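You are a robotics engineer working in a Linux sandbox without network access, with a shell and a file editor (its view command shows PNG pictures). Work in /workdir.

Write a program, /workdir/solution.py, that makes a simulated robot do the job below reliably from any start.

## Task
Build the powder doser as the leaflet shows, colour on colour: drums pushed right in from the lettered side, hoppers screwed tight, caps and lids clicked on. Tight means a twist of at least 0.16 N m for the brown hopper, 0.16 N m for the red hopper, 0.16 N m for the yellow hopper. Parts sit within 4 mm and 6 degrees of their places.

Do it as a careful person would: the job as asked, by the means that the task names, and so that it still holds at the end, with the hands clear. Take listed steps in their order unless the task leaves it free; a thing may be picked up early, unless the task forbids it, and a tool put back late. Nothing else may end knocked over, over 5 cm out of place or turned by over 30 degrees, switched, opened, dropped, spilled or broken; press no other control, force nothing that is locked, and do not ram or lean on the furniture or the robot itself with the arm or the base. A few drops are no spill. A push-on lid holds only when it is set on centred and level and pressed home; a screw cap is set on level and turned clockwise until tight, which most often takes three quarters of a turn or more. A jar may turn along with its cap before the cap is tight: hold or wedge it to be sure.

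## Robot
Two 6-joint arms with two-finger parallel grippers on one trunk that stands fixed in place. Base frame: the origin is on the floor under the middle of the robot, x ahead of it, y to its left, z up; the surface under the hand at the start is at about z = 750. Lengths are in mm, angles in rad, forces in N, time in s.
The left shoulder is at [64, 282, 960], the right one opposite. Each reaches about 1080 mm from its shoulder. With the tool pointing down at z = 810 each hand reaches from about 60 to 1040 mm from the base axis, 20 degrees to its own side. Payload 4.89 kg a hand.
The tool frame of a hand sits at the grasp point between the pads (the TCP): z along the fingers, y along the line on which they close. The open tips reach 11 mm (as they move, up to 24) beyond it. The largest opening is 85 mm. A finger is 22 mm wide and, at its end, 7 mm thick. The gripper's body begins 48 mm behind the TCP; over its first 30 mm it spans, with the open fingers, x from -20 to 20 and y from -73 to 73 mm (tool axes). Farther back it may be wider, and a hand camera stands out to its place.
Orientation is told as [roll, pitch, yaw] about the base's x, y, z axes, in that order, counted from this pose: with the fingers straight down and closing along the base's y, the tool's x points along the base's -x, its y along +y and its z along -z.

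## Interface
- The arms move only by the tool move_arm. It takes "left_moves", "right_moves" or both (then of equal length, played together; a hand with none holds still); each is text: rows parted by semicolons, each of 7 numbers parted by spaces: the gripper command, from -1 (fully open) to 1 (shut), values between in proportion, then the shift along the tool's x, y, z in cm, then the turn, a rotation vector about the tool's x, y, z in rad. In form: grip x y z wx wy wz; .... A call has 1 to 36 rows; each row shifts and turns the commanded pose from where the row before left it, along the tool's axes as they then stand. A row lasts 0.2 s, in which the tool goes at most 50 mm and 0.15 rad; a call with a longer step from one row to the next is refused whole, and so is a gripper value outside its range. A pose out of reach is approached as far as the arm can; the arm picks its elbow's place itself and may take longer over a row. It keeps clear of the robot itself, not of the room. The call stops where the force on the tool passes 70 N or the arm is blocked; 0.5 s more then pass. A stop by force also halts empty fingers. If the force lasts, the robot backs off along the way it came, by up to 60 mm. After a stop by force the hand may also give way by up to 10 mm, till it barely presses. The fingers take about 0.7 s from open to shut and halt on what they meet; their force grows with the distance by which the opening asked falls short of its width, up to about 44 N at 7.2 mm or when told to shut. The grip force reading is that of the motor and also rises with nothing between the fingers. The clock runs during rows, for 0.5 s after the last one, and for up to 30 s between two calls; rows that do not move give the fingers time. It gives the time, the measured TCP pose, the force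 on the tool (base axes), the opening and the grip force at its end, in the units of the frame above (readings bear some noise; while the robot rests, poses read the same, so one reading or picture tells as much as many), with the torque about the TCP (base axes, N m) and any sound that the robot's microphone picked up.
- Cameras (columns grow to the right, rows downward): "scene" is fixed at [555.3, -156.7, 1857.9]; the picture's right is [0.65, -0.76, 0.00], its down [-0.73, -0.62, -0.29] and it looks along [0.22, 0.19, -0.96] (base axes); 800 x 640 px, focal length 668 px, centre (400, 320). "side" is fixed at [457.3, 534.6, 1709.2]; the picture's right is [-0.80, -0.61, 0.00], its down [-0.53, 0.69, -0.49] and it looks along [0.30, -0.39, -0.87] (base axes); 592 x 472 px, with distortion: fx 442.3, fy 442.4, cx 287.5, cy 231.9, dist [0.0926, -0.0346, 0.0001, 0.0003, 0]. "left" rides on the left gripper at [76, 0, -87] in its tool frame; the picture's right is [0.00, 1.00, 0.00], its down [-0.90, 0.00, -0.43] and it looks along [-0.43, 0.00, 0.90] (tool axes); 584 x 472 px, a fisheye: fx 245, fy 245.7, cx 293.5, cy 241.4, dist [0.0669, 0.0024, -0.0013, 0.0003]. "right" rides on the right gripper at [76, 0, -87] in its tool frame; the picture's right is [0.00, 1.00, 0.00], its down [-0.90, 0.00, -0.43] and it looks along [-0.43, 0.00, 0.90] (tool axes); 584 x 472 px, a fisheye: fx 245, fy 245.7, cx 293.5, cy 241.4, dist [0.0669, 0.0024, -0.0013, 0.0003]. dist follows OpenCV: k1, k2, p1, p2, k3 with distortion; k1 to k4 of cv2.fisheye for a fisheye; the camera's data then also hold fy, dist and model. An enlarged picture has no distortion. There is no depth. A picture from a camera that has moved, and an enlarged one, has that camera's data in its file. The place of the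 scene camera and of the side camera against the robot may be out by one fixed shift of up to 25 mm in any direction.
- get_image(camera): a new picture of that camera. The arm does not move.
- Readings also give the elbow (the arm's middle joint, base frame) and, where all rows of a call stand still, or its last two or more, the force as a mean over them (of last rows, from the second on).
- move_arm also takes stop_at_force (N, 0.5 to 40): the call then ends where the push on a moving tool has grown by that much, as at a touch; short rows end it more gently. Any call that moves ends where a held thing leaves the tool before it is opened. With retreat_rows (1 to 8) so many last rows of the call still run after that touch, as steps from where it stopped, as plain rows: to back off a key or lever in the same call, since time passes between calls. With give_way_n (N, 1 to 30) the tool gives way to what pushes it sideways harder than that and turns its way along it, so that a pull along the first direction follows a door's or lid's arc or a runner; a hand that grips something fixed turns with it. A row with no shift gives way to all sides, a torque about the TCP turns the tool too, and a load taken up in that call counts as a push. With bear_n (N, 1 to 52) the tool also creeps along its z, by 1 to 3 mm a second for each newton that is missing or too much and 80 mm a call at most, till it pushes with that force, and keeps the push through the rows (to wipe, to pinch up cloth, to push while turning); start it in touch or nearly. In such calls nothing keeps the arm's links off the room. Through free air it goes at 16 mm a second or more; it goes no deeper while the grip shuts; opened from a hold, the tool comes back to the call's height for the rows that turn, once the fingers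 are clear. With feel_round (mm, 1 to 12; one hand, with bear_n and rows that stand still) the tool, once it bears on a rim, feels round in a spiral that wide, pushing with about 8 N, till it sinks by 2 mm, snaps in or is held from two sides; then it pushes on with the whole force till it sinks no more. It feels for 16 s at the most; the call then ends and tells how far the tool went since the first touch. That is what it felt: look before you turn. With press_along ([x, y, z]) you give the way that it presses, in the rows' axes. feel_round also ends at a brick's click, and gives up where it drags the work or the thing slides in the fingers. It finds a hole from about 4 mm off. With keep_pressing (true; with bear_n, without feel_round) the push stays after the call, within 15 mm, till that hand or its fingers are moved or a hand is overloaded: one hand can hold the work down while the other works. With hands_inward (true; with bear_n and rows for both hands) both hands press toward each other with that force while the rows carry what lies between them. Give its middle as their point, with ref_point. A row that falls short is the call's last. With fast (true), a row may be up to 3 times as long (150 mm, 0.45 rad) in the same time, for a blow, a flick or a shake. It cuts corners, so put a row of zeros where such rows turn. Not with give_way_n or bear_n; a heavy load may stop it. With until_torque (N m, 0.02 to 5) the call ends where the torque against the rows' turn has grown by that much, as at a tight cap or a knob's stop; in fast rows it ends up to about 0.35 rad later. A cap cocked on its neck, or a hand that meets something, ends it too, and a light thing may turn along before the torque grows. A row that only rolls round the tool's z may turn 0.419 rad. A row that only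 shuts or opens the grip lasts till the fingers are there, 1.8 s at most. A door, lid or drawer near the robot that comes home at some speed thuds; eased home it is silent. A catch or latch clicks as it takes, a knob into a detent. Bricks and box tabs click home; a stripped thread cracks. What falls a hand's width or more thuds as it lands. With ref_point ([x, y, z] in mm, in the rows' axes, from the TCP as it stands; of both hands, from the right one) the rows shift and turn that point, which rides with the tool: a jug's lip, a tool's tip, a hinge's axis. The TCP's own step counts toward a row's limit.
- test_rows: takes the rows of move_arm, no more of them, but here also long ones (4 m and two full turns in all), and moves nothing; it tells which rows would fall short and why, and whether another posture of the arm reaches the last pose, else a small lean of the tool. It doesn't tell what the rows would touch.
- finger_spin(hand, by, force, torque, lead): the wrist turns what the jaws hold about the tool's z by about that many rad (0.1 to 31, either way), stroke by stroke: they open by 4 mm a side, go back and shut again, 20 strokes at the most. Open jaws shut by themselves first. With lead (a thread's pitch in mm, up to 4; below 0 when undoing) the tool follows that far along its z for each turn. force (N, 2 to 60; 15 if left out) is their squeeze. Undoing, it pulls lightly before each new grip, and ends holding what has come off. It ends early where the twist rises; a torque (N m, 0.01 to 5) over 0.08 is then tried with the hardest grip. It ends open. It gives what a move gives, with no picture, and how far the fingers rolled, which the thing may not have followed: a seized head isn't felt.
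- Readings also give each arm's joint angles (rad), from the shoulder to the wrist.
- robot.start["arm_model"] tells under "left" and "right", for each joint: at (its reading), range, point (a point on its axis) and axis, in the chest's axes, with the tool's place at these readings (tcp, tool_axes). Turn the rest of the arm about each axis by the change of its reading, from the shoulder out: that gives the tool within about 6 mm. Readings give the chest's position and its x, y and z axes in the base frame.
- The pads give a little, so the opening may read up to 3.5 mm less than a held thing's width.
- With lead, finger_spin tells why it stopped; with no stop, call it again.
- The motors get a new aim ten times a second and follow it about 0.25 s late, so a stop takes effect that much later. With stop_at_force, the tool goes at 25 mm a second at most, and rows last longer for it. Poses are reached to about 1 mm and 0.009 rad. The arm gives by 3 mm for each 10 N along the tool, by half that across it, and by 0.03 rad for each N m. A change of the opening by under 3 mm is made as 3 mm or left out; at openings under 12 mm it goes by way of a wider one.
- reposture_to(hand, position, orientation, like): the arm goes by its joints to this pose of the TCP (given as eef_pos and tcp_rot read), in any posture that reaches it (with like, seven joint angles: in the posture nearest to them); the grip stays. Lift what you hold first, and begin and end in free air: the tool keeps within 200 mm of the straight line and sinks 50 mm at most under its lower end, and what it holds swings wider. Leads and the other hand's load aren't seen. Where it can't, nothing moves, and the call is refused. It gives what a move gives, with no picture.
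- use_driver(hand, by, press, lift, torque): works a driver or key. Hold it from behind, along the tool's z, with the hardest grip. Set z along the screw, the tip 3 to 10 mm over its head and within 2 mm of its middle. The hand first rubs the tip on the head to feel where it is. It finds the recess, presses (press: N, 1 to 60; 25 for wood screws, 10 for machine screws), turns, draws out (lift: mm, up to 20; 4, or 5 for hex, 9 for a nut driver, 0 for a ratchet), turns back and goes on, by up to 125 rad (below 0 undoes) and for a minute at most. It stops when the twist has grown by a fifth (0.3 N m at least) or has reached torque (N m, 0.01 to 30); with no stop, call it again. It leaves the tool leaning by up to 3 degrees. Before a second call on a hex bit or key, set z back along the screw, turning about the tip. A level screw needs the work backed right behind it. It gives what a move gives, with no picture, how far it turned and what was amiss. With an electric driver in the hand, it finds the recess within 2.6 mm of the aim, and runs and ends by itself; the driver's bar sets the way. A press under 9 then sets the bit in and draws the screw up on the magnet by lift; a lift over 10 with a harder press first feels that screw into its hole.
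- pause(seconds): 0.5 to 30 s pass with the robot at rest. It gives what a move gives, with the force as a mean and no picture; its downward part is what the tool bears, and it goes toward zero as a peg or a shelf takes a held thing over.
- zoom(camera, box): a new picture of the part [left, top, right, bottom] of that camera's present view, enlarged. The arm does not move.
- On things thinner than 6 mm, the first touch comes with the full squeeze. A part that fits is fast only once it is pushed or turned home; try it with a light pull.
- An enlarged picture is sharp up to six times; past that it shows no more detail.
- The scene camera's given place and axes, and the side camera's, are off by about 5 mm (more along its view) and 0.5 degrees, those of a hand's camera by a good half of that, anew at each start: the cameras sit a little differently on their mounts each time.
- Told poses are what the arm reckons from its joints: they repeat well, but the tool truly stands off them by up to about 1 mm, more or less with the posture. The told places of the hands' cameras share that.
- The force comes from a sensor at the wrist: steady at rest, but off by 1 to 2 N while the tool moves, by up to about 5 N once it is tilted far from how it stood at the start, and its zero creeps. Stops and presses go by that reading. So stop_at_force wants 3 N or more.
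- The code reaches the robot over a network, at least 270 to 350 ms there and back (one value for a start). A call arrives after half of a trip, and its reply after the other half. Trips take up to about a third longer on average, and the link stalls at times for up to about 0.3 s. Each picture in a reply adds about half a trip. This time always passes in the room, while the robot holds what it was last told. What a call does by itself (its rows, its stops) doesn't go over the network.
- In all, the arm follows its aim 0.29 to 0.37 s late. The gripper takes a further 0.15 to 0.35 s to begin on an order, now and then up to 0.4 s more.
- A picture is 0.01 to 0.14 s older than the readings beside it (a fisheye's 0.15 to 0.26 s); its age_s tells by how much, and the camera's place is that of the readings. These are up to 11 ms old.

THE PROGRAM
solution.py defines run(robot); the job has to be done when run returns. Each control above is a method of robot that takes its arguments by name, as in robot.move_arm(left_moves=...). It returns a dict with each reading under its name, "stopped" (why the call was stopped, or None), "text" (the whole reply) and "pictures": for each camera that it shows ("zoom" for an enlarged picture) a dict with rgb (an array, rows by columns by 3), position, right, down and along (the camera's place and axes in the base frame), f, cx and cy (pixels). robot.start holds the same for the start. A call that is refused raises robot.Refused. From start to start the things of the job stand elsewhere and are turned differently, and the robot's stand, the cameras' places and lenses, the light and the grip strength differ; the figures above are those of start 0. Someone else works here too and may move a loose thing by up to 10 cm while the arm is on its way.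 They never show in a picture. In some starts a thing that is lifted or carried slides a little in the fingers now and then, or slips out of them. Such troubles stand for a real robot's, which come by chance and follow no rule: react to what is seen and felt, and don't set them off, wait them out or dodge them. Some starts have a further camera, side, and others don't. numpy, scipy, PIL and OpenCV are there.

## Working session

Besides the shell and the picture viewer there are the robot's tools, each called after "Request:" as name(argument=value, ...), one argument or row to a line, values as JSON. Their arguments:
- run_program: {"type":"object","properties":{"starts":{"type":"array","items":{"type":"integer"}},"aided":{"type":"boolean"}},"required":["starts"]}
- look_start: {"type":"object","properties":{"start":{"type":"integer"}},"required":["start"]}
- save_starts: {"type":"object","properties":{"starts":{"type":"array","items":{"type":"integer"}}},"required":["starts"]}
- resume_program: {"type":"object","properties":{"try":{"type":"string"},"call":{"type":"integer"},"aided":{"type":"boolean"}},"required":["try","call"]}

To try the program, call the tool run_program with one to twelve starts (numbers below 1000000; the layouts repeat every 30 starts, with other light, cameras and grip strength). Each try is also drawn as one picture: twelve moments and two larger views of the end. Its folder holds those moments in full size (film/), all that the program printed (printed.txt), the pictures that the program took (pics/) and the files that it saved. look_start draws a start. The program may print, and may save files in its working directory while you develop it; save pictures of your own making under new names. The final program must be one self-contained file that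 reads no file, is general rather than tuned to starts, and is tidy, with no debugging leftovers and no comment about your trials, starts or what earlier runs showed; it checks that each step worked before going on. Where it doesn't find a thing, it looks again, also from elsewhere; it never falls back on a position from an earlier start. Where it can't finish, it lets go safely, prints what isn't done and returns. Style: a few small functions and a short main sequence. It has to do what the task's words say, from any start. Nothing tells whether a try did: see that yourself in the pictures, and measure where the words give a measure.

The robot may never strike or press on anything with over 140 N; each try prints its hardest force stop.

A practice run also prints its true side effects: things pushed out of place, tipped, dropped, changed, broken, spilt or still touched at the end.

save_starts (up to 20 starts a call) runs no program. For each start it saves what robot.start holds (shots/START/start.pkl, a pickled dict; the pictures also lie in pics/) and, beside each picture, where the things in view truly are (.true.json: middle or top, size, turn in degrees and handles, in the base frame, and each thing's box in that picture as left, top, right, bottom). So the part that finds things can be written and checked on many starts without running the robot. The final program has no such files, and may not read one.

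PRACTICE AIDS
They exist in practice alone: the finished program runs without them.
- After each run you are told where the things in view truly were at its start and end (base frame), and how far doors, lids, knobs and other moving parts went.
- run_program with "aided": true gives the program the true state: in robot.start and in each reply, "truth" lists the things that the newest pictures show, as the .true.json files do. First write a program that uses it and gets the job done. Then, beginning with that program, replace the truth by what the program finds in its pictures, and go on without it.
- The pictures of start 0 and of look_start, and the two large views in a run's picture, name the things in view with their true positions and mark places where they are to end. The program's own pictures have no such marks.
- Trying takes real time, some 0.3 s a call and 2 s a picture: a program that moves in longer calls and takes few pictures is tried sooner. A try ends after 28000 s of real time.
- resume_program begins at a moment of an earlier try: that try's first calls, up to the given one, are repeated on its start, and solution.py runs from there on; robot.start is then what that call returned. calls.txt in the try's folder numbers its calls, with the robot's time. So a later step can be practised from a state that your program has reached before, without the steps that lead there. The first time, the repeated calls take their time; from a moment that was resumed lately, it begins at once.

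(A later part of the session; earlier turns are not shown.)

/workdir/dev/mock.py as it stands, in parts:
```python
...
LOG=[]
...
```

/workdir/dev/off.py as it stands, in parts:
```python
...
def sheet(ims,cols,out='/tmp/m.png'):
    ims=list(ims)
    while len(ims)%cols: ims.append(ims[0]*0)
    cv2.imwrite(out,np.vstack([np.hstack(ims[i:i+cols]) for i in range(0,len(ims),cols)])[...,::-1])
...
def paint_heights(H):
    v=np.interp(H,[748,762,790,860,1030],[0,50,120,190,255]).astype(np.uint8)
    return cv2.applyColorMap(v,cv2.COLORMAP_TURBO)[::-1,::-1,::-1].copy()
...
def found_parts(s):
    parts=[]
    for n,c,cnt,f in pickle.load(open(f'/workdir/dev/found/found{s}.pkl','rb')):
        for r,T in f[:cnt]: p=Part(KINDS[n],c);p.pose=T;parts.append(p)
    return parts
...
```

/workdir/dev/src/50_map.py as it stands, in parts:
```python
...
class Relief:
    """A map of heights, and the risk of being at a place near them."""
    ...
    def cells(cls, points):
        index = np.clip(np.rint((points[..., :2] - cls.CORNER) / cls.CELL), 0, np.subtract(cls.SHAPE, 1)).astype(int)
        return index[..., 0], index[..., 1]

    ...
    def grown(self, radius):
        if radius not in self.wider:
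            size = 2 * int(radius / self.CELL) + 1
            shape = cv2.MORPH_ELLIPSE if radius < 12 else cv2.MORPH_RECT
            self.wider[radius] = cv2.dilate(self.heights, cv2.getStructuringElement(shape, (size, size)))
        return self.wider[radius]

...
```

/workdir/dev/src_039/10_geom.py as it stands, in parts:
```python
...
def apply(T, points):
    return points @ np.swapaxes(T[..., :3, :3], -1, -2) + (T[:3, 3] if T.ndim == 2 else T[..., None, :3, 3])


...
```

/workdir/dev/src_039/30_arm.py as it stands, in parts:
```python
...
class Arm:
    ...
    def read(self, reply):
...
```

```bash
cd /workdir; cat dev/src/60_handling.py dev/src/65_finish.py
```

```text
# ---------------------------------------------------------------- choosing grips

REGRASP = 2.5


def stance_efforts(kind, grips, widths):
    """The effort of holding a part by each grip (columns) while it lies on a bare table in each stance (rows)."""
    tools = kind.stances[:, None, None] @ np.array(kind.spins)[:, None] @ grips
    low = np.zeros(tools.shape[:-2])
    for width in np.unique(widths):
        corners = np.vstack([grid(*box.T) for box in swept_boxes(width)])
        for stance, row in zip(tools, low):
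            row[:, widths == width] = (stance[:, widths == width, 2] @ np.c_[corners, np.ones(len(corners))].T).min(-1)
    return np.where((low > 1) & (lean(tools) < 1), lean(tools) ** 2 + 0.6 * (low < 2.4), np.inf).min(1)


def seat_efforts(bench, arm, part, grips, widths):
    """The effort of seating a part, for each of its seatings (rows) and each grip (columns)."""
    tools = part.goal(part.kind.proud) @ part.kind.seatings[:, None] @ grips
    cost = effort(bench, arm, tools, widths, bench.relief(part))
    if part.kind is DRUM:
        wrists = tools[..., :3, 3] - 200 * tools[..., :3, 2]
        cost += (np.maximum(arm.side * (bench.bridge.middle[1] - wrists[..., 1]) - 20, 0) / 15) ** 2
        cost[1:] += 1.5
    return cost


def pick_efforts(bench, arm, part):
    grips, widths, drawbacks = part.kind.grips
    tools = part.pose @ np.array(part.kind.spins)[:, None] @ grips
    return effort(bench, arm, tools, widths, bench.relief(part)) + drawbacks


def plan(bench, part):
    """The first grip on the cheapest way to a part's seat, and what it costs to go on from each stance."""
    (grips, widths, drawbacks), landings = part.kind.grips, part.kind.landings
    seats = np.array([seat_efforts(bench, arm, part, grips, widths).min(0) for arm in bench.arms])
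    stances = stance_efforts(part.kind, grips, widths)
    detours, tipping = np.inf, landings != np.arange(len(landings))
    for _ in range(3):
        onward = REGRASP + tipping + (stances + drawbacks + np.minimum(seats.min(0), detours)).min(1)[landings]
        detours = (stances + onward[:, None]).min(0)
    picks = np.array([pick_efforts(bench, arm, part) for arm in bench.arms])
    return easiest(picks + np.minimum(seats, detours)[:, None]), onward


# ---------------------------------------------------------------- picking and placing

SLIDES = np.array([*(shift(x) for x in (0, 5, -5, 10, -10)), *(shift(z=z) for z in (-5, 5, 10, 15, 20, 26, 32)),
                   *(shift(z=14) @ turn(Y, a) @ shift(z=-14) for a in (0.15, -0.15, 0.3, -0.3, 0.5, -0.5))])
HOPS = np.array([[(0, 0), (1.5, 0), (-1.5, 0)], [(0, 0), (0, 1.5), (0, -1.5)], [(2, 2), (-2, 0), (1, -2)]])


def reach_for(bench, arm, part, grip, opening, clear=CLEAR):
    """Brings the fingers to a pose in a part's frame, after a last look at the part."""
    arm.opening = min(opening, WIDEST)
    travel(bench, arm, part.pose @ grip @ shift(z=-clear))
    glance(bench, arm, part, (part.pose @ grip)[:3, 3])
    tool = part.pose @ grip
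    arm.settle(tool @ shift(z=5 - clear))
    if arm.feel(tool, 5, step=4):
        bench.shunned.append(tool)
        raise Mishap(f"the fingers met something on their way to the {part}")
    arm.settle(tool)


def clasp(arm, part, width):
    arm.jaws(0)
    if abs(arm.gap - width) > 3:
        raise Mishap(f"the fingers missed the {part} and shut to {arm.gap:.0f} mm")


def weigh_up(arm, view):
    """Measures how the load sits between the fingers; marks it as doubted if the picture leaves that open."""
    part, T, tied = arm.load, arm.load.pose, springs((0.1, 3, 0.1), (30, 1, 30), arm.pose[:3, :3])
    for _ in range(2):
        T, share = best_fit(part.solid, arm.pose @ SLIDES @ inv(arm.pose) @ T, [view], stiffness=tied)
        if share > 0.6:
            break
    clear = share > 0.45 - 0.06 * min(part.misgivings, 2)
    if clear:
        part.pose, arm.grip = T, inv(T) @ arm.pose
    part.doubted = not clear or abs(arm.gap - arm.width) > 3


def vouch(arm, view):
    """Goes on only with a load whose place between the fingers is known."""
    weigh_up(arm, view)
    if arm.load.doubted:
        arm.load.misgivings += 1
        raise Mishap(f"the {arm.load} has shifted in the fingers")


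def lift(bench, arm):
    """Raises the load: out of its seat if it sticks there, or else edging away from what may overhang it."""
    part = arm.load
    if part.engaged:
        move = pose((part.kind.lead + 6 - part.errors()[0]) * part.way_out)
    else:
        relief, hull = bench.relief(), part.hull[::3]
        moves = np.array([shift(z=14), *(shift(20 * np.cos(a), 20 * np.sin(a), 14) for a in around(8))])
        points = np.vstack([hull, apply(arm.pose, hand_points(arm.width))])
        crowding = (relief.grown(20)[Relief.cells(apply(moves, hull))] > hull[:, 2].max()).mean(1)
        risk = relief.risk(apply(moves, points)) + relief.risk(apply((moves + np.eye(4)) / 2, points + 2 * Z))
        strain = np.minimum(arm.posture(shift(z=28) @ moves @ arm.pose).strain, 10)
        move = moves[np.argmin(risk + strain + 10 * crowding + 0.3 * moves[:, :2, 3].any(1))]
    arm.go(move @ arm.pose, step=8)
    arm.go(shift(z=28) @ arm.pose, step=15)


def pick(bench, part, side, spin, index):
    """Takes a part up by one of its grips; gives the arm that holds it."""
    arm, (grips, widths, _) = bench.arms[side], part.kind.grips
    grip, width = part.kind.spins[spin] @ grips[index], float(widths[index])
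    reach_for(bench, arm, part, grip, width + SLACK)
    clasp(arm, part, width)
    arm.load, arm.grip, arm.width, part.built = part, grip, width, False
    lift(bench, arm)
    vouch(arm, arm.picture(part.hull))
    return arm


def let_go(arm):
    """Opens the fingers a little and draws them back."""
    arm.load, arm.staying = None, False
    arm.jaws(max(arm.gap + SLACK * (arm.opening < arm.gap - 1), arm.opening))
    arm.move(arm.pose @ shift(z=-CLEAR), step=20)


def free_spots(bench, part):
    """The best few places on bare table in front of the plinth."""
    free = bench.bare & (bench.heights(part).grown(4) == 0)
    room = cv2.distanceTransform(free.astype(np.uint8), cv2.DIST_L2, 5) * Relief.CELL
    offsets = grid(range(-280, -110, 20), range(-200, 201, 25))
    spots = np.c_[bench.plinth.middle[:2] + offsets, np.full(len(offsets), TABLE)]
    cost = np.maximum(100 - room[Relief.cells(spots)], 0) + 0.1 * norm(spots[:, :2] - (600, 0), axis=1)
    return spots[np.argsort(cost)[:12:3]]


def set_down(bench, arm, stance=None):
    """Sets the load down on a free spot: in a given stance or the easiest, or failing that just as it is held."""
    part, kind, relief = arm.load, arm.load.kind, bench.relief()
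    stance = stance_efforts(kind, arm.grip[None], np.array([arm.width])).argmin() if stance is None else stance
    spins = kind.stances[stance] @ kind.spins
    attitudes = spins[lean(spins @ arm.grip).argmin()], kind.grounded(part.pose)
    places = np.array([pose(spot) @ T @ U for U, spot, T in product(attitudes, free_spots(bench, part), ROUND)])
    cost = effort(bench, arm, places @ arm.grip, arm.width, relief) + np.repeat([0, 10], len(places) // 2)
    cost += np.maximum(relief.depth(apply(places, part.solid.hull[::3]), 10) - 1, 0)
    cost += (norm(rotvec(inv(part.pose) @ places), axis=1) * part.solid.radius / 250) ** 2
    tool = places[easiest(cost)] @ arm.grip
    travel(bench, arm, shift(z=50) @ tool)
    if not (arm.feel(shift(z=10) @ tool, 6, step=4) or arm.feel(shift(z=-12) @ tool, 4)):
        bench.shunned.append(tool)
        raise Mishap(f"nothing bears the {part} there")
    let_go(arm)


def fetch(bench, part):
    """Takes a part up in a grip that suits its seat, setting it down and taking it anew where that is needed."""
    for _ in range(5):
        choice, onward = plan(bench, part)
        arm = pick(bench, part, *choice)
        held = arm.grip[None], np.array([arm.width])
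        detours = stance_efforts(part.kind, *held)[:, 0] + onward
        if seat_efforts(bench, arm, part, *held).min() < min(detours.min(), WORST):
            return arm
        set_down(bench, arm, detours.argmin())
        locate(bench, part)
    raise Mishap(f"no grip on the {part} suits its seat")


def steady(bench, worker, tool):
    """Brings one hand near a pose, and has the other hold the far end of the bridge, below the cap there."""
    travel(bench, worker, tool @ shift(z=-CLEAR))
    arm, inward = worker.other, worker.side * QUARTER
    cap = next(part for part in bench.parts if part.kind is CAP and part.station * arm.side > 0)
    cap.pose = pose(cap.pose[:3, 3], bench.bridge.pose[:3, :3])
    worker.staying = True
    try:
        reach_for(bench, arm, cap, shift(z=-13.5) @ aimed(inward, 0.4, inward) @ shift(z=-tip(56)), 72)
    finally:
        worker.staying = False
    arm.staying = True
    clasp(arm, bench.bridge, 56)


def round_seat(part, points):
    return points[norm(points - part.goal()[:3, 3], axis=1) < 75 + part.solid.radius / 2]


def outlook(bench, arm, tool):
    """A pose near this one from which the camera sees the load's host past the gripper and the load."""
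    part, host, relief = arm.load, arm.load.host, bench.relief()
    tools = np.array([pose(offset) @ tool for offset in grid((0, -75, 75, 150), [0], (0, 70))])
    cost = effort(bench, arm, tools, arm.width, relief, 10) + norm((tools - tool)[:, :3, 3], axis=1) / 250
    cost += relief.risk(apply(tools @ inv(arm.grip), part.solid.hull[::5]))
    for k, T in enumerate(tools):
        view = arm.foresee(T)
        edges = apply(host.pose, host.solid.seen_edges(apply(inv(host.pose), view.eye))[0])
        cost[k] += 0.5 / (view.sees(round_seat(part, edges)).mean() + 0.05)
    return tools[np.argmin(cost)]


def line_up(bench, arm, views):
    """Measures the load and its host in one picture, taken from where the hand stands."""
    part, host = arm.load, arm.load.host
    view = arm.picture(np.vstack([part.hull, round_seat(part, host.hull)]))
    vouch(arm, view)
    views.append(screened(bench, host, view))
    if not refit(bench, host, views):
        raise Mishap(f"the {host} is not where it was")


def join(bench, arm):
    """Sets the load into its seat, trying round the measured place until it goes in, and lets go."""
    part, kind, snaps = arm.load, arm.load.kind, arm.snaps
    spin = kind.seatings[easiest(seat_efforts(bench, arm, part, arm.grip[None], arm.width))[0]]
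    across = part.host.pose[:3, [2, 1] if kind is DRUM else [0, 1]]

    def tool(out, hop=(0, 0)):
        high = 1.5 * (kind is DRUM) * Z  # a drum that comes in high lifts its housing, one that comes in low jams
        return pose(across @ hop + high) @ part.goal(out) @ spin @ arm.grip

    def sunk():
        return part.errors()[0] < kind.proud + min(3.0, (kind.lead - kind.proud) / 2)

    first = outlook(bench, arm, tool(kind.lead + 35))
    if kind is DRUM:
        steady(bench, arm, first)
    for hops in HOPS:
        views = []
        travel(bench, arm, first)
        line_up(bench, arm, views)
        if stride(arm.pose, tool(kind.lead + 25)) > 30:
            travel(bench, arm, tool(kind.lead + 25))
        arm.go(tool(kind.lead + 8), step=20)
        line_up(bench, arm, views)
        for hop in hops:
            arm.settle(tool(kind.lead + 3, hop))
            arm.feel(tool(kind.proud - 3 * (kind is not DRUM), hop), 4 if kind is DRUM else 6, step=1.3)
            if not sunk() and kind is not DRUM:
                arm.wriggle(-part.way_out)
            elif not sunk() and part.errors()[0] < kind.lead - 6:
                arm.feel(tool(kind.proud, hop), 6, step=1.3)
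            if sunk() or kind is HOPPER:  # a hopper is judged by sight, as drawing it off may lift its housing
                part.built, part.fast = True, not kind.proud or (kind in (CAP, LID) and arm.snaps > snaps)
                return let_go(arm)
            arm.go(pose(part.way_out * (kind.lead + 4 - part.errors()[0])) @ arm.pose, step=10)
    raise Mishap(f"the {part} does not go in")
# ---------------------------------------------------------------- driving parts home

UPRIGHT_AIMS = np.array([aimed(yaw) for yaw in around(12)])


def press(bench, arm, part):
    """Clicks a cap or a lid on with the shut fingertips."""
    tools = fingertip(UPRIGHT_AIMS, part.middle + (part.solid.high - part.solid.middle + 6) * Z, -Z)
    tool, snaps = tools[easiest(effort(bench, arm, tools, 0, bench.relief(), 18))], arm.snaps
    reach_for(bench, arm, part, inv(part.pose) @ tool, 0, 18)
    start = arm.pose
    if arm.feel(shift(z=-14) @ start, 4):
        for force in (28, 50):
            if arm.snaps == snaps:
                arm.play([np.eye(4)] * 8, bear_n=force)
    arm.move(shift(z=30) @ arm.pose, step=10)
    part.fast = part.fast or arm.snaps > snaps


def screw(bench, arm, part):
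    """Screws a hopper tight while the other hand holds the bridge."""
    tools = pose(apply(part.pose, 58 * Z)) @ UPRIGHT_AIMS @ shift(z=-tip(56))
    tool = tools[easiest(effort(bench, arm, tools, 56, bench.relief(part)))]
    steady(bench, arm, tool)
    reach_for(bench, arm, part, inv(part.pose) @ tool, 67)
    for _ in range(4):
        arm.read(arm.robot.finger_spin(hand=arm.name, by=7, force=30, torque=0.3, lead=3))
        if arm.stopped:
            break
    part.fast, arm.opening = "torque asked" in arm.stopped, arm.gap
    part.sink()
    let_go(arm)


def pinch(bench, arm, part):
    """Slides a drum home by closing the fingers across its knob and the back of its housing."""
    housing, span = part.host, 60.2
    grip = part.seat @ shift(span / 2 - 16, 0, -6) @ aimed(-arm.side * QUARTER) @ shift(z=-tip(span))
    steady(bench, arm, housing.pose @ grip)
    reach_for(bench, arm, housing, shift(x=-max(part.errors()[0] / 2 - 1, 0)) @ grip, WIDEST)
    arm.go(housing.pose @ grip, step=2)
    for opening in (76, 68, 0):
        arm.jaws(opening)
    part.fast = abs(arm.gap - span) < 2
    part.sink(arm.gap - span)
    let_go(arm)


def poke(bench, arm, part):
    """Pushes a drum home with a fingertip, where its hopper is in the way of a pinch."""
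    housing, before = part.host, shift(x=-part.errors()[0] - 8)
    aims = np.array([aimed(yaw, 0.8) for yaw in (0, np.pi)])
    grips = part.seat @ fingertip(aims, -16 * X, X)
    grip = grips[easiest(effort(bench, arm, housing.pose @ before @ grips, 0, bench.relief(part)))]
    steady(bench, arm, housing.pose @ before @ grip)
    reach_for(bench, arm, housing, before @ grip, 0)
    arm.feel(housing.pose @ shift(x=4) @ grip, 4, step=1)
    part.fast = True
    part.sink()
    let_go(arm)


def drive_home(bench, part):
    """Finishes a joint that needs more than setting in."""
    arm = bench.arms[int(part.station < 0)] if part.station else bench.arm_near(part.middle)
    covered = len(bench.guests(part.host)) > 1
    {CAP: press, LID: press, HOPPER: screw, DRUM: poke if covered else pinch}[part.kind](bench, arm, part)


# ---------------------------------------------------------------- making room to work

FARTHEST_PULL = 46


def drag(bench, part, distance):
    """Pulls the plinth or the bridge toward the robot by a fingertip in its middle hole."""
    tilts, play = ([0], 8) if part.kind is PLINTH else ([0.5, 0.65, 0.8], 3)  # leaning, it would ride up a heavy part
    aims = np.array([aimed(yaw, tilt) for yaw in (0, np.pi) for tilt in tilts])
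    grips = fingertip(aims, np.array([-4.5, 0, 9]), -Z)
    above = shift(z=14) @ grips
    side, index = easiest(np.array([effort(bench, arm, part.pose @ above, 0, bench.relief()) for arm in bench.arms]))
    arm = bench.arms[side]
    reach_for(bench, arm, part, above[index], 0)
    if not arm.feel(part.pose @ grips[index], 5):
        start = arm.pose
        arm.move(shift(x=-distance - play) @ start, step=3, stop_at_force=25)
        bench.put(part, shift(x=min(arm.pose[0, 3] - start[0, 3] + play - 2, 0)) @ part.pose)
        arm.move(shift(x=play) @ arm.pose, step=3)
    arm.go(shift(z=20) @ arm.pose, shift(z=20) @ arm.pose @ shift(z=-CLEAR), step=15)


def clear_way(bench, part, distance):
    """Sets aside the loose parts that lie where the plinth or the bridge is to be pulled."""
    path = Relief.of(np.vstack([part.hull, part.hull - (distance + 4) * X])).grown(4)
    for other in bench.others(bench.plinth, bench.bridge):
        if other.kind is not POST and path[Relief.cells(other.hull)].any():
            locate(bench, other)
            choice = easiest(np.array([pick_efforts(bench, arm, other) for arm in bench.arms]))
            set_down(bench, pick(bench, other, *choice))


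def strain_at(bench, part, pull):
    """How hard it would be, after such a pull, to take up the bridge or to work on top of the doser."""
    pulled = shift(x=-pull) @ part.pose
    if part.kind is BRIDGE:
        grips, widths, drawbacks = part.kind.grips
        relief = bench.relief(part)
        return min((effort(bench, arm, pulled @ grips, widths, relief) + drawbacks).min() for arm in bench.arms) / 4
    tools = np.array([pulled @ pose((0, y, 285), DOWN) for y in STATIONS.values()])
    left, right = (arm.posture(tools).strain for arm in bench.arms)
    return max(left[0], min(left[1], right[1]), right[2])


def draw_near(bench, part):
    """Pulls the plinth or the bridge within reach; true once no pull is needed or allowed."""
    locate(bench, part)
    nearest = bench.plinth.pose[0, 3] + 100 if part.host else bench.origin[0] - FARTHEST_PULL
    pulls = np.arange(max(part.pose[0, 3] - nearest, 0), -4, -4).clip(0)
    strains = np.array([strain_at(bench, part, pull) for pull in pulls]).clip(0.5, 9)
    distance = pulls[np.flatnonzero(strains == strains.min())[-1 if strains.min() < 9 else 0]]
    if distance < 5 or strains[-1] < 0.8:
        return True
    clear_way(bench, part, distance)
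    drag(bench, part, distance)
    return False
```

```bash
cd /workdir; cat dev/src/70_task.py dev/src/90_dev.py; cat dev/mock.py dev/t_stereo.py dev/off.py
```

```text
# ---------------------------------------------------------------- the job


def free_hands(bench):
    """Lets go of the bridge and sets down what is held; after a mishap, draws back from whatever was touched."""
    for arm in sorted(bench.arms, key=lambda arm: not arm.staying):
        if arm.load and bench.troubles > 3:
            arm.feel(shift(z=TABLE - arm.pose[2, 3]) @ arm.pose, 5, step=3)
            let_go(arm)
        elif arm.load:
            if arm.load.engaged:
                lift(bench, arm)
            weigh_up(arm, arm.picture(arm.load.hull))
            set_down(bench, arm)
        elif arm.staying or (bench.troubles and stride(arm.pose, arm.rest) > 30):
            let_go(arm)
    bench.troubles = 0


def attempt(bench, step, *arguments):
    """Frees the hands and does a step; true if the step leaves nothing to do."""
    try:
        free_hands(bench)
        return step(bench, *arguments)
    except (Mishap, bench.refusal, ValueError, IndexError, cv2.error) as mishap:
        print(f"Mishap: {mishap}")
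        bench.troubles += 1
        return False


def persist(tries, bench, step, *arguments):
    return any(attempt(bench, step, *arguments) for _ in range(tries))


def make_room(bench):
    for part in (bench.plinth, bench.bridge):
        persist(4, bench, draw_near, part)


def advance(bench, part):
    """Looks at a part and takes it one step nearer its seat; true once it is seen to be home."""
    for other in bench.parts:
        if other.built and other.doubted and (other is part.host or other.kind is CAP):
            relocate(bench, other)
    if not part.host.built:
        return False
    locate(bench, part)
    if part.home:
        return True
    if part.built and part.kind.proud:
        drive_home(bench, part)
    else:
        join(bench, fetch(bench, part))
    return False


def reopen(bench, *kinds):
    """Has all parts of these kinds checked once more."""
    for part in bench.parts:
        part.done = part.done and part.kind not in kinds


def assemble(bench):
    """Works at the first part that is not done, till none is left or one cannot be set in."""
    while todo := [part for part in bench.parts if not part.done and (part.tries or not part.built)]:
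        part = todo[0]
        if not part.tries:
            return
        part.done = attempt(bench, advance, part)
        part.tries -= not part.done
        if bench.plinth.doubted and not bench.guests(bench.plinth):
            make_room(bench)
        if bench.troubles and not bench.bridge.built:  # they may have been knocked, and the bridge will cover them
            reopen(bench, CUP, POST)
        if bench.parts[-1].fast and not part.done:  # drums creep out as the doser is shaken
            reopen(bench, DRUM)


def run(robot):
    bench = Bench(robot)
    if persist(2, bench, survey):
        make_room(bench)
        assemble(bench)
    persist(6, bench, withdraw)
    undone = [str(part) for part in bench.parts if not part.finished]
    print("Not done: " + ", ".join(undone) if undone else "The doser is built.")
import sys, time, pickle, traceback
np.set_printoptions(suppress=True, linewidth=200, precision=2)
cv2.setNumThreads(1)
_F = open("log.txt", "w", buffering=1); _P = open("fits.pkl", "wb"); _S = dict(t=0, pic=0, calls=0, truth=[], t0=time.time())
def LOG(*a): _F.write("%6.0f c%d p%d " % (_S["t"], _S["calls"], _S["pic"]) + " ".join(map(str, a)) + "\n")
def _show(T): return "%s %s" % (T[:3, 3].round(1), np.degrees(Rotation.from_matrix(T[:3, :3]).as_euler("xyz")).round(1))
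def _err(part, T=None):
    m = apply(part.pose if T is None else T, part.solid.middle)
    c = [m - t["centre"] for t in _S["truth"] if part.kind.name in t["name"] and (part.paint not in STATIONS or part.paint in t["name"])]
    return "true-err %s" % min(c, key=norm).round(1) if c else ""
def _dump(tag, part, T, views):
    pickle.dump((tag, part.kind.name, part.paint, T, [(v.index, v.camera.fix, v.camera.cast, v.camera.told, v.gap, [([k.name for k in (PLINTH, BRIDGE, POST, CUP, CAP, HOUSING, DRUM, HOPPER, LID) if k.solid is s][0], U) for s, U in v.screens]) for v in views]), _P); _P.flush()
class _Spy:
    def __init__(s, robot): s.r, s.start, s.Refused = robot, robot.start, robot.Refused
    def __getattr__(s, name):
        def call(**k):
            rep = getattr(s.r, name)(**k); _S["calls"] += 1; _S["t"] = rep.get("time_s", _S["t"])
            if name == "zoom": _S["pic"] += 1; _S["truth"] = rep.get("truth", [])
            else:
                odd = [l for l in rep["text"].split("\n") if not l.startswith(("left_", "right_", "time_s", "chest", "stopped", "truth")) and l.strip() and "joints allow" not in l and "stops so far" not in l and "commanded pose now lies" not in l]
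                if (rep["stopped"] and "as was asked" not in rep["stopped"]) or odd: LOG("    ", name, {a: b for a, b in k.items() if "moves" not in a}, rep["stopped"], " | ".join(odd)[:330])
            return rep
        return call
def _wrap(name, after=None, before=None, owner=None):
    f = getattr(owner, name) if owner else globals()[name]
    def g(*a, **k):
        if before: before(*a, **k)
        r = f(*a, **k)
        if after: after(r, *a, **k)
        return r
    g.__name__ = name
    setattr(owner, name, g) if owner else globals().__setitem__(name, g)
def _tag(v, arm, *a): v.index, v.gap = _S["pic"] - 1, arm.gap
_wrap("picture", _tag, owner=Arm)
_wrap("trust", lambda r, p, T, v: _S.update(rate=r, views=v, T=T))
_wrap("best_fit", lambda r, *a, **k: _S.update(best=r))
_wrap("lift", lambda r, b, a: LOG("  lifted", (a.pose - _S["from"])[:3, 3].round(0)), lambda b, a: _S.update({"from": a.pose}))
_wrap("easiest", None, lambda c: (sys._getframe(2).f_code.co_name != "look" or c.min() > 4) and LOG("  cost", sys._getframe(2).f_code.co_name, "%.1f" % c.min()))
_wrap("examine", lambda r, b, p: (LOG("  examine", p, "r%.2f" % r[0], "n%d" % len(_S["views"]), _show(r[1]), "moved %.1f" % stride(r[1], p.pose), _err(p, r[1])), _dump("examine", p, r[1], _S["views"])))
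_wrap("locate", lambda r, b, p: p.built and p.host and LOG("  seat", p, "out/aside/angle", np.array(p.errors()) * [1, 1, 57.3], "fast", p.fast))
_wrap("refit", lambda r, b, p, v: (LOG("  refit", p, r, "r%.2f n%d" % (_S["rate"], len(support(p.solid, p.pose, v))), "moved", (_S["T"] - _S["old"])[:3, 3].round(1), "%.1f" % np.degrees(norm(rotvec(inv(_S["old"]) @ _S["T"]))), _err(p, _S["T"])), _dump("refit", p, _S["T"], v)), lambda b, p, v: _S.update(old=p.pose, T=p.pose, rate=-1))
_wrap("weigh_up", lambda r, a, v: (LOG("  in hand", a.load, "r%.2f" % _S["best"][1], "DOUBT" * a.load.doubted, "slid", (apply(inv(a.grip), a.load.solid.middle) - apply(inv(_S["old"]), a.load.solid.middle)).round(1), np.degrees(rotvec(inv(a.grip) @ _S["old"])).round(1), _err(a.load)), _dump("hand", a.load, _S["best"][0], [v])), lambda a, v: _S.update(old=a.grip))
_wrap("clasp", lambda r, a, p, w: LOG("  clasp", a.name, p, "gap %.1f/%.1f" % (a.gap, w), "lean %.2f" % lean(a.pose), a.pose[:3, 3].round(1), "F", a.force))
_wrap("feel", lambda r, a, goal, *x, **k: (r or sys._getframe(2).f_code.co_name != "reach_for") and LOG("  feel", sys._getframe(2).f_code.co_name, r, "short", (a.pose - goal)[:3, 3].round(1), "F", a.force, "lean %.2f" % lean(a.pose), np.array(a.load.errors()) * [1, 1, 57.3] if a.load and sys._getframe(2).f_code.co_name == "join" else ""), owner=Arm)
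_wrap("settle", lambda r, a, goal: stride(a.pose, goal) > 1.5 and LOG("  unsettled", sys._getframe(2).f_code.co_name, _show(inv(goal) @ a.pose)), owner=Arm)
_wrap("wriggle", lambda r, a, w: LOG("  wriggle", np.array(a.load.errors()) * [1, 1, 57.3]), owner=Arm)
for _n in ("press", "screw", "pinch", "poke"):
    _wrap(_n, lambda r, b, a, p, n=_n: LOG("  did", n, a.name, p, p.fast, np.array(p.errors()).round(2)))
_wrap("outlook", lambda r, b, a, T: LOG("  outlook", (r - T)[:3, 3], "lean %.2f" % lean(T)))
_wrap("drag", None, lambda b, p, d: LOG("DRAG", p, d))
_wrap("set_down", None, lambda b, a, s=None: LOG("  set down", a.load, s))
_wrap("sightings", lambda r, k, p, *a: LOG("  sight", k.name, p, " ".join("%.2f@%s" % (x, apply(T, k.solid.middle).round().astype(int)) for x, T in r)))
def _surveyed(r, b):
    LOG("fix", *[_show(a.camera.fix) for a in b.arms]); np.savez_compressed("chart.npz", ground=b.ground, bare=b.bare)
    pickle.dump([(p.kind.name, p.paint, p.pose) for p in b.parts], open("parts.pkl", "wb"))
_wrap("survey", _surveyed)
_attempt = attempt
class _TimeUp(Exception): pass
def attempt(bench, step, *a):
    LOG("STEP", step.__name__, *a[:1], getattr(a[0], "station", "") if a else "", "wall %.0f cpu %.0f" % (time.time() - _S["t0"], time.process_time()))
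    if _S["t"] > 3700 and step is not withdraw: LOG("TIME UP"); return False
    def guarded(*x):
        try: return step(*x)
        except (Mishap, bench.refusal) as e: LOG("MISHAP", e); raise
        except Exception: LOG("BUG", traceback.format_exc()); raise Mishap("bug")
    return _attempt(bench, guarded, *a)
_free_hands = free_hands
def free_hands(bench):
    try: return _free_hands(bench)
    except (Mishap, bench.refusal) as e: LOG("MISHAP freeing", e); raise
    except Exception: LOG("BUG", traceback.format_exc()); raise Mishap("bug")
_run = run
def run(robot):
    _run(_Spy(robot)); import resource; LOG("END wall %.0f cpu %.0f mem %d" % (time.time() - _S["t0"], time.process_time(), resource.getrusage(0).ru_maxrss / 1000))
exec(open('/workdir/dev/off.py').read())
import traceback
class Refused(Exception): pass
class Mock:
    Refused=Refused
    def __init__(s,start):
        s.start=FakeRobot(start).start;s.state={k:v for k,v in s.start.items() if k!='pictures'};s.calls=s.rows=s.pics=0;s.stop={'left':0,'right':0}
    def reply(s,**k): s.calls+=1;return {**s.state,'stopped':None,'text':'',**k}
    def move_arm(s,left_moves=None,right_moves=None,**o):
        n='left' if left_moves else 'right';T=pose(s.state[n+'_eef_pos'],Rotation.from_euler('xyz',s.state[n+'_tcp_rot']).as_matrix()@DOWN)
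        for row in (left_moves or right_moves).split(';'):
            v=np.array(row.split(),float);assert norm(v[1:4])<=5 and norm(v[4:])<=.15,v;s.rows+=1
            T=T@pose(v[1:4]*10,Rotation.from_rotvec(v[4:]).as_matrix())
            if not np.isfinite(Posture(1 if n=='left' else -1,T).strain): print('   !unreachable row',n,show(T))
        s.state[n+'_eef_pos']=T[:3,3];s.state[n+'_tcp_rot']=Rotation.from_matrix(T[:3,:3]@DOWN.T).as_euler('xyz')
        g=(1-v[0])*42.5
        if g>1: s.stop[n]=0
        s.state[n+'_finger_gap']=max(g,s.stop[n])
        return s.reply(text="heard: snap" if 'bear_n' in o else '')
    def finger_spin(s,**k): return s.reply(stopped='torque asked')
class Dummy:
    def __init__(s,arm): s.eye=(arm.pose@arm.camera.mount)[:3,3]
    def behind(s,x): return s
def _pic(arm,points,margin=12): arm.robot.pics+=1;return Dummy(arm)
Arm.picture=_pic
def refit(*a): return True
def weigh_up(*a): pass
def examine(bench,part):
    arm,views=bench.arm_near(part.middle),[]
    for _ in range(2): views.append(look(bench,arm,part.middle,part.solid.radius,views))
    if part.kind is LID and abs(part.pose[2,2]-np.cos(1.25))<.05: LOG.append('!tips');return .6,shift(*part.middle[:2],TABLE)@LID.stances[0]
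    return .6,part.pose
_clasp=clasp
def clasp(arm,part,width): arm.robot.stop[arm.name]=width;_clasp(arm,part,width)
_pinch=pinch
def pinch(bench,arm,part): _pinch(bench,arm,part);part.fast=True;part.sink()
def _feel(arm,goal,force,step=1.5):
    f=sys._getframe(1).f_code.co_name
    if f=='set_down' and step==4: arm.move(goal,step=step);return False
    if f=='set_down': goal=shift(z=12)@goal
    if f=='poke': goal=shift(x=-4)@goal
    if f=='join' and arm.load.kind is not DRUM: goal=shift(z=3)@goal
    if f=='press': goal=shift(z=7)@goal
    arm.move(goal,step=step);return f in('set_down','press','join')
Arm.feel=_feel
_easiest=easiest
LOG=[]
def easiest(cost):
    f=sys._getframe(1).f_code.co_name
    if f!='look' or cost.min()>4.5: LOG.append('%s %.1f'%(f,cost.min()))
    return _easiest(cost)
_pick=pick
def pick(bench,part,*c):
    arm=_pick(bench,part,*c);LOG.append('[%s w%.0f l%.2f]'%(arm.name[0],arm.width,lean(arm.pose)));return arm
_go=Arm.go
def go(arm,*goals,**o):
    if sys._getframe(1).f_code.co_name=='travel':
        l=sys._getframe(1).f_locals;r=[arm.pose,*goals];way=np.vstack([arm.between(a,b,np.linspace(0,1,30)) for a,b in zip(r,r[1:])])
        d=l['relief'].depth(apply(way,l['points']),4).max();k=links_depth(arm.posture(way),l['relief']).max()
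        if d>-5 or k>0: LOG.append('!route(%s %.0f %.0f)'%(sys._getframe(2).f_code.co_name,d,k))
    _go(arm,*goals,**o)
Arm.go=go
_outlook=outlook
def outlook(b,a,T):
    r=_outlook(b,a,T);d=(r-T)[:3,3];OUT.setdefault(a.load.kind.name,[]).append('%d/%d'%(round(d[0]),round(d[2])));return r
OUT={}
_drag=drag
def drag(b,p,d): LOG.append('DRAG %s %.0f'%(p,d));_drag(b,p,d)
_attempt=attempt
def attempt(bench,step,*a):
    r=_attempt(bench,step,*a)
    t=' '.join(LOG)
    if t and (VERBOSE or '!' in t or 'DRAG' in t or 'look' in t or bench.troubles or max([float(x) for x in t.split() if x.replace('.','').isdigit()])>2.5): print('  ',a[0] if a else '',r,t)
    LOG.clear();return r
def survey(bench):
    found=found_parts(START);bench.ground,bench.bare=pickle.load(open(f'/workdir/dev/found/chart{START}.pkl','rb'))
    for key in {(p.kind,p.paint) for p in bench.parts}:
        A=sorted([p for p in bench.parts if (p.kind,p.paint)==key],key=lambda p:p.station);B=sorted([p for p in found if (p.kind,p.paint)==key],key=lambda p:p.pose[1,3])
        for a,b in zip(A,B): a.pose=b.pose;a.rating=.5
    if 'flip' in sys.argv:
        for p,k in zip(bench.parts[-3:],(1,2,2)): p.pose=shift(*p.middle[:2],p.hull[:,2].min())@LID.grounded(LID.rests[k])
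    bench.origin=bench.plinth.middle
    for arm in bench.arms: arm.move(arm.rest)
    return True
VERBOSE='v' in sys.argv
for START in [int(a) for a in sys.argv[1:] if a.isdigit()]:
    r=Mock(START);t=time.time();print('START',START);run(r);print('  ',{k:' '.join(v) for k,v in OUT.items()});OUT.clear();print('  calls',r.calls,'rows',r.rows,'pics',r.pics,'cpu %.0f'%(time.time()-t))
exec(open('/workdir/dev/off.py').read())
DS=[0,2,4,8,11,12,18,19]
def data(s):
    run=os.path.basename(os.path.dirname(sorted(glob.glob(f'/workdir/runs/03[34]_start{s}/chart.npz'))[-1]))
    sv=run_survey(run);cam=sv[0].camera
    dense=[View(loadpic(f),cam,85) for f in zooms(f'039_start{s}')]
    dense=[dense[:10],dense[10:20][::-1],dense[20:]]
    parts=[]
    for n,c,T in pickle.load(open(f'/workdir/runs/{run}/parts.pkl','rb')):
        if T is not None: p=Part(KINDS[n],c);p.pose=T;parts.append(p)
    return sv,dense,parts
def pic(H,label='',k=2):
    o=cv2.resize(paint_heights(H[250:500,520:820]),None,fx=k,fy=k,interpolation=cv2.INTER_NEAREST);cv2.putText(o,str(label),(4,16),0,.6,(255,255,255),2);return o
import glob,json,os,sys,time,pickle
_t=time.time()
for f in sorted(glob.glob('/workdir/dev/src/[1-8]*.py')): exec(compile(open(f).read(),f,'exec'))
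cv2.setNumThreads(1)
np.set_printoptions(suppress=True,linewidth=170,precision=2)
def loadpic(path):
    j=json.load(open(path.replace('.png','.json')));j['rgb']=cv2.imread(path)[...,::-1].copy();return j
def show(T): return '%s %s'%(T[:3,3].round(2),np.degrees(Rotation.from_matrix(T[:3,:3]).as_euler('xyz')).round(1))
class FakeRobot:
    def __init__(s,start): s.start=pickle.load(open(f'/workdir/shots/{start}/start.pkl','rb'))
def truths(start):
    out={}
    for f in glob.glob(f'/workdir/shots/{start}/pics/*.true.json'):
        for t in json.load(open(f))['things']: out[t['name'],tuple(t['centre'])]=t
    return list(out.values())
def survey_data(start,run='023'):
    r=FakeRobot(start);arms=[Arm(r,n) for n in ('left','right')]
    fs=sorted(glob.glob(f'/workdir/runs/{run}_start{start}/pics/*zoom.png'));assert len(fs)==42
    views=[View(loadpic(f),arms[i//21].camera,85) for i,f in enumerate(fs)]
    return arms,views[:16]+views[21:37],[views[16:21],views[37:42]]
def overlay(items,views,out='/tmp/m.png',cols=3,size=584,around=None,pad=50):
    ims=[]
    for v in views:
        im=np.clip(v.image/(v.white*v.camera.cast)*200,0,255).astype(np.uint8);im[v.free==0]//=2
        A=np.array([[size/im.shape[1],0,0],[0,size/im.shape[1],0]])
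        if around is not None:
            c=v.project(around);k=size/2/(pad*v.f/(apply(inv(v.pose),around)[2]));A=np.array([[k,0,size/2-k*c[0]],[0,k,size/2-k*c[1]]])
        im=cv2.warpAffine(im,A,(size,size),flags=cv2.INTER_CUBIC)
        for M,T in items:
            p,t=M.seen_edges(apply(inv(T),v.eye))
            for u in v.project(apply(T,p))@A[:,:2].T+A[:,2]:
                if np.abs(u).max()<5000: cv2.circle(im,tuple(np.rint(u*8).astype(int)),6,(0,255,0),-1,cv2.LINE_AA,3)
        ims.append(im)
    if out is None: return ims
    sheet(ims,cols,out)
def sheet(ims,cols,out='/tmp/m.png'):
    ims=list(ims)
    while len(ims)%cols: ims.append(ims[0]*0)
    cv2.imwrite(out,np.vstack([np.hstack(ims[i:i+cols]) for i in range(0,len(ims),cols)])[...,::-1])
STARTS=[0,1,2,4,8,9,12,13,14,19]
def set_cast(arms,sv):
    for a in arms:
        c=np.vstack([v.image[::8,::8].reshape(-1,3)/v.white for v in sv if v.camera is a.camera]);c=c[c.min(1)>.6]
        a.camera.cast=np.median(c/c.max(1,keepdims=True),0)
def ready(s):
    arms,sv,cal=survey_data(s);fx=pickle.load(open('/workdir/dev/fixes.pkl','rb'))
    for a in arms: a.camera.fix=fx[s,a.name]
    set_cast(arms,sv);return arms,sv,cal
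KN={'plinth':PLINTH,'bridge':BRIDGE,'upright':POST,'cup':CUP,'housing':HOUSING,'drum':DRUM,'cap':CAP,'hopper':HOPPER}
def kind_of(t): return [k for n,k in KN.items() if n in t['name']][0]
def true_pose(t):
    k=kind_of(t);yaw=np.radians(t['yaw']+90);return pose(t['centre'])@turn(Z,yaw)@pose(-k.solid.middle)
def paint_heights(H):
    v=np.interp(H,[748,762,790,860,1030],[0,50,120,190,255]).astype(np.uint8)
    return cv2.applyColorMap(v,cv2.COLORMAP_TURBO)[::-1,::-1,::-1].copy()
KINDS={k.name:k for k in (PLINTH,BRIDGE,POST,CUP,CAP,HOUSING,DRUM,HOPPER,LID)}
def found_parts(s):
    parts=[]
    for n,c,cnt,f in pickle.load(open(f'/workdir/dev/found/found{s}.pkl','rb')):
        for r,T in f[:cnt]: p=Part(KINDS[n],c);p.pose=T;parts.append(p)
    return parts
def records(run):
    out=[]
    with open(f'/workdir/runs/{run}/fits.pkl','rb') as f:
        while True:
            try: out.append(pickle.load(f))
            except Exception: return out
def zooms(run): return sorted(glob.glob(f'/workdir/runs/{run}/pics/*zoom.png'),key=lambda p:int(os.path.basename(p).split('_')[0]))
def rec_views(run,rec):
    fs=zooms(run);vs=[]
    for i,fix,cast,told,gap,scr in rec[4]:
        c=Camera(told);c.fix,c.cast=fix,cast
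        v=View(loadpic(fs[i]),c,gap);v.screens=[(KINDS[n].solid,U) for n,U in scr];v.index=i;vs.append(v)
    return vs
def rec_of(run,pic,tag=None,kind=None):
    return [r for r in records(run) if r[4] and r[4][-1][0]==pic-1 and tag in (None,r[0]) and kind in (None,r[1])][0]
def run_survey(run):
    cams={}
    fs=zooms(run)
    for r in records(run):
        for i,fix,cast,told,gap,scr in r[4]:
            c=Camera(told);c.fix,c.cast=fix,cast;cams.setdefault(tuple(fix.ravel().round(5)),(c,[]))[1].append(json.load(open(fs[i].replace('.png','.json')))['position'][1])
    cams=[c for c,y in sorted(cams.values(),key=lambda p:-np.mean(p[1]))]
    return [View(loadpic(f),cams[min(i//16,len(cams)-1)],85) for i,f in enumerate(fs[:32])]
```

```bash
cd /workdir; export OMP_NUM_THREADS=1; cat > /tmp/v1.py <<'E'
exec(open('/workdir/dev/off.py').read())
ims=[]
for s in [0,4,18]:
    H,b=pickle.load(open(f'/workdir/dev/found/chart{s}.pkl','rb'))
    parts=found_parts(s)
    o=paint_heights(H[80:500,75:775])
    P=Relief.of(np.vstack([p.hull for p in parts])).grown(2)[80:500,75:775][::-1,::-1]>0
    e=P&~cv2.erode(P.astype(np.uint8),np.ones((3,3))).astype(bool)
    o[e]=255
    cv2.putText(o,str(s),(4,16),0,.6,(255,255,255),2);ims.append(o)
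sheet(ims,2)
E
python /tmp/v1.py; python dev/mock.py 4 18
```

```text
START 4
   plinth False clear_way 0.0 [l w53 l0.02] set_down 0.0 DRAG plinth 34 drag 0.0
   bridge False DRAG bridge 46 drag 0.3
   bridge False DRAG bridge 6 drag 0.3
Mishap: there is no safe way to get at it
   bridge False plan 26.7
Mishap: there is no safe way to get at it
   bridge False plan 26.7
Mishap: there is no safe way to get at it
   bridge False plan 26.7
Mishap: there is no safe way to get at it
   bridge False plan 26.7
Mishap: there is no safe way to get at it
   bridge False plan 26.7
Mishap: there is no safe way to get at it
   bridge False plan 26.7
Mishap: there is no safe way to get at it
   bridge False plan 26.7
Mishap: there is no safe way to get at it
   bridge False plan 26.7
Not done: bridge, cap, cap, red housing, brown housing, yellow housing, drum, drum, drum, red hopper, brown hopper, yellow hopper, red lid, brown lid, yellow lid
   {'cup': '0/0 0/0 0/0', 'upright': '0/0 0/0'}
  calls 275 rows 3023 pics 153 cpu 20
START 18
   bridge False DRAG bridge 8 drag 0.7
   bridge False plan 1.5 [l w56 l0.26] join 0.1 !route(join 68 -157)
   cap False plan 19.3 [l w23 l0.26] join 0.4
   drum False plan 3.8 [r w26 l0.80] join 1.3
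   drum False !route(reach_for 49 -131)
   red hopper False plan 4.1 [r w56 l0.31] set_down 0.3 plan 1.2 [l w56 l0.79] join 0.6
   brown hopper False plan 4.6 [l w56 l0.30] set_down 0.1 plan 1.3 [l w56 l0.79] join 0.6
The doser is built.
   {'cup': '0/0 0/0 0/0', 'upright': '0/0 0/0', 'bridge': '-75/0', 'cap': '0/0 0/0', 'housing': '0/0 0/70 0/0', 'drum': '-75/70 150/70 0/70', 'hopper': '0/0 0/0 0/0', 'lid': '0/0 0/0 0/0'}
  calls 563 rows 4803 pics 223 cpu 31
```

View /tmp/m.png

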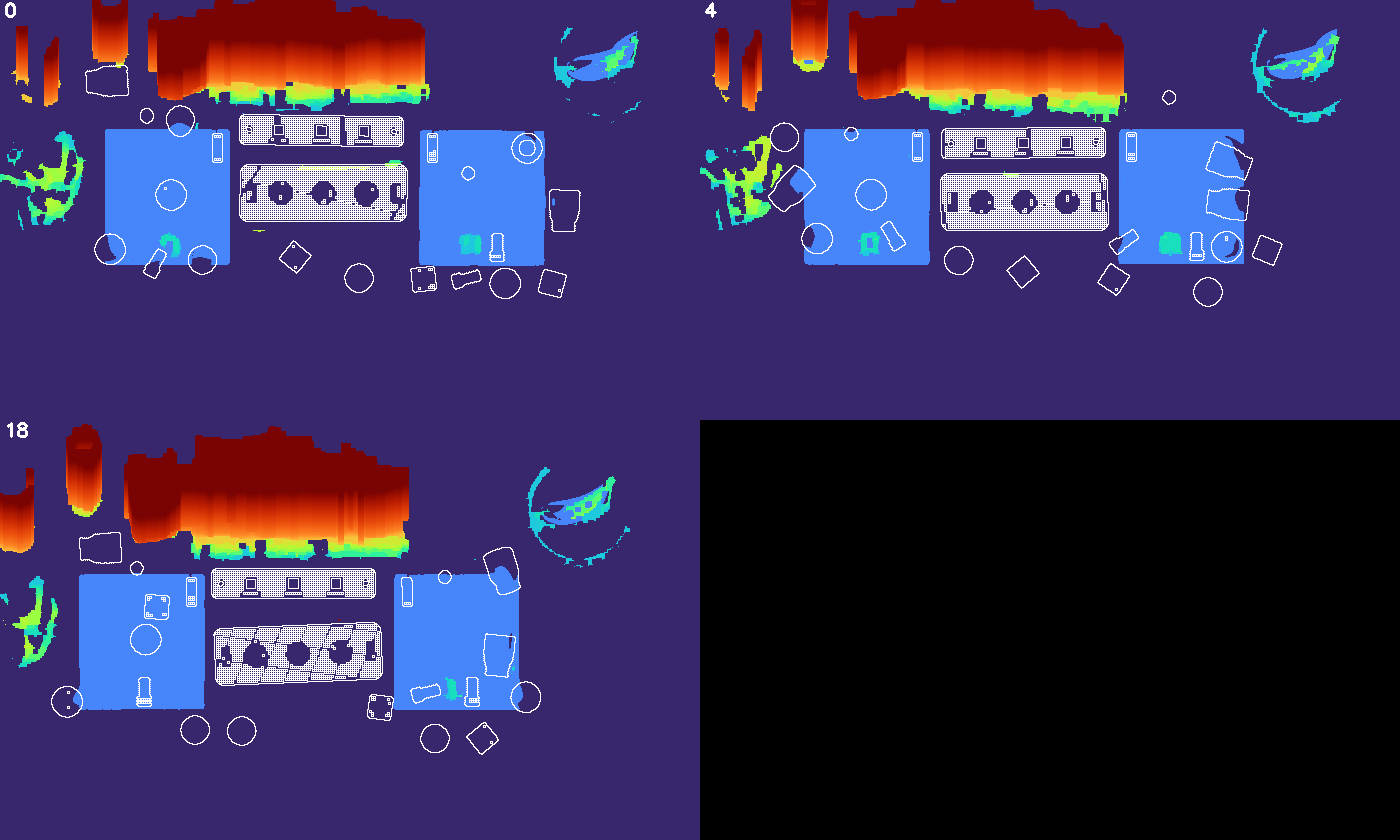

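```bash
cd /workdir; export OMP_NUM_THREADS=1; python - <<'E'
s=open('dev/mock.py').read()
s=s.replace("""if d>-5 or k>0: LOG.append('!route(%s %.0f %.0f)'%(sys._getframe(2).f_code.co_name,d,k))""","""if d>-5 or k>0:
            P=apply(way,l['points']).reshape(-1,3);q=P[(l['relief'].grown(4)[Relief.cells(P)]-P[:,2]).argmax()]
            LOG.append('!route(%s %.0f %.0f at %s via %s)'%(sys._getframe(2).f_code.co_name,d,k,q.round(),[T[:3,3].round().tolist() for T in r]))""")
open('dev/mock.py','w').write(s)
E
python dev/mock.py 18 0; ls dev/*.py | tr '\n' ' '; grep -l "found/chart" dev/*.py /tmp/*.py
```

```text
START 18
   bridge False DRAG bridge 8 drag 0.7
   bridge False plan 1.5 [l w56 l0.26] join 0.1 !route(join 68 -157 at [852.  16. 942.] via [[911.0, 117.0, 817.0], [860.0, 117.0, 1060.0], [706.0, 107.0, 1060.0], [706.0, 107.0, 921.0]])
   cap False plan 19.3 [l w23 l0.26] join 0.4
   drum False plan 3.8 [r w26 l0.80] join 1.3
   drum False !route(reach_for 49 -131 at [853.  15. 961.] via [[777.0, 17.0, 931.0], [740.0, 17.0, 931.0], [773.0, 17.0, 931.0]])
   red hopper False plan 4.1 [r w56 l0.31] set_down 0.3 plan 1.2 [l w56 l0.79] join 0.6
   brown hopper False plan 4.6 [l w56 l0.30] set_down 0.1 plan 1.3 [l w56 l0.79] join 0.6
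The doser is built.
   {'cup': '0/0 0/0 0/0', 'upright': '0/0 0/0', 'bridge': '-75/0', 'cap': '0/0 0/0', 'housing': '0/0 0/70 0/0', 'drum': '-75/70 150/70 0/70', 'hopper': '0/0 0/0 0/0', 'lid': '0/0 0/0 0/0'}
  calls 563 rows 4803 pics 223 cpu 30
START 0
   plinth False clear_way 0.1 [l w44 l0.00] set_down 0.0 DRAG plinth 46 drag 0.0
   bridge False DRAG bridge 61 drag 0.3
   upright False plan 0.1 [l w16 l0.26] join 0.1 !route(join 4 -144 at [788. 190. 801.] via [[813.0, 197.0, 943.0], [813.0, 197.0, 863.0]])
   brown hopper False plan 6.4 [l w79 l0.80] set_down 0.0 plan 1.3 [l w56 l0.79] join 0.6
   yellow hopper False plan 3.7 [r w56 l0.03] set_down 0.0 plan 1.4 [r w56 l0.52] join 1.1
The doser is built.
   {'cup': '0/0 0/0 0/0', 'upright': '0/70 0/0', 'bridge': '-75/0', 'cap': '0/0 0/0', 'housing': '0/0 0/0 0/0', 'drum': '75/70 150/70 75/70', 'hopper': '0/0 0/0 0/0', 'lid': '0/0 0/0 0/0'}
  calls 579 rows 4827 pics 230 cpu 28
dev/base.py dev/build.py dev/cands.py dev/dv.py dev/mock.py dev/models0.py dev/mont.py dev/off.py dev/pics.py dev/rz.py dev/sub.py dev/t_bore.py dev/t_cap.py dev/t_drop.py dev/t_find.py dev/t_hand.py dev/t_hop.py dev/t_mask.py dev/t_stats.py dev/t_stereo.py dev/v_chart.py dev/v_rec.py dev/x_dense.py dev/x_drag.py dev/x_drum.py dev/x_feel.py dev/x_head.py dev/x_nap.py dev/mock.py
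/tmp/b.py
/tmp/v1.py
```

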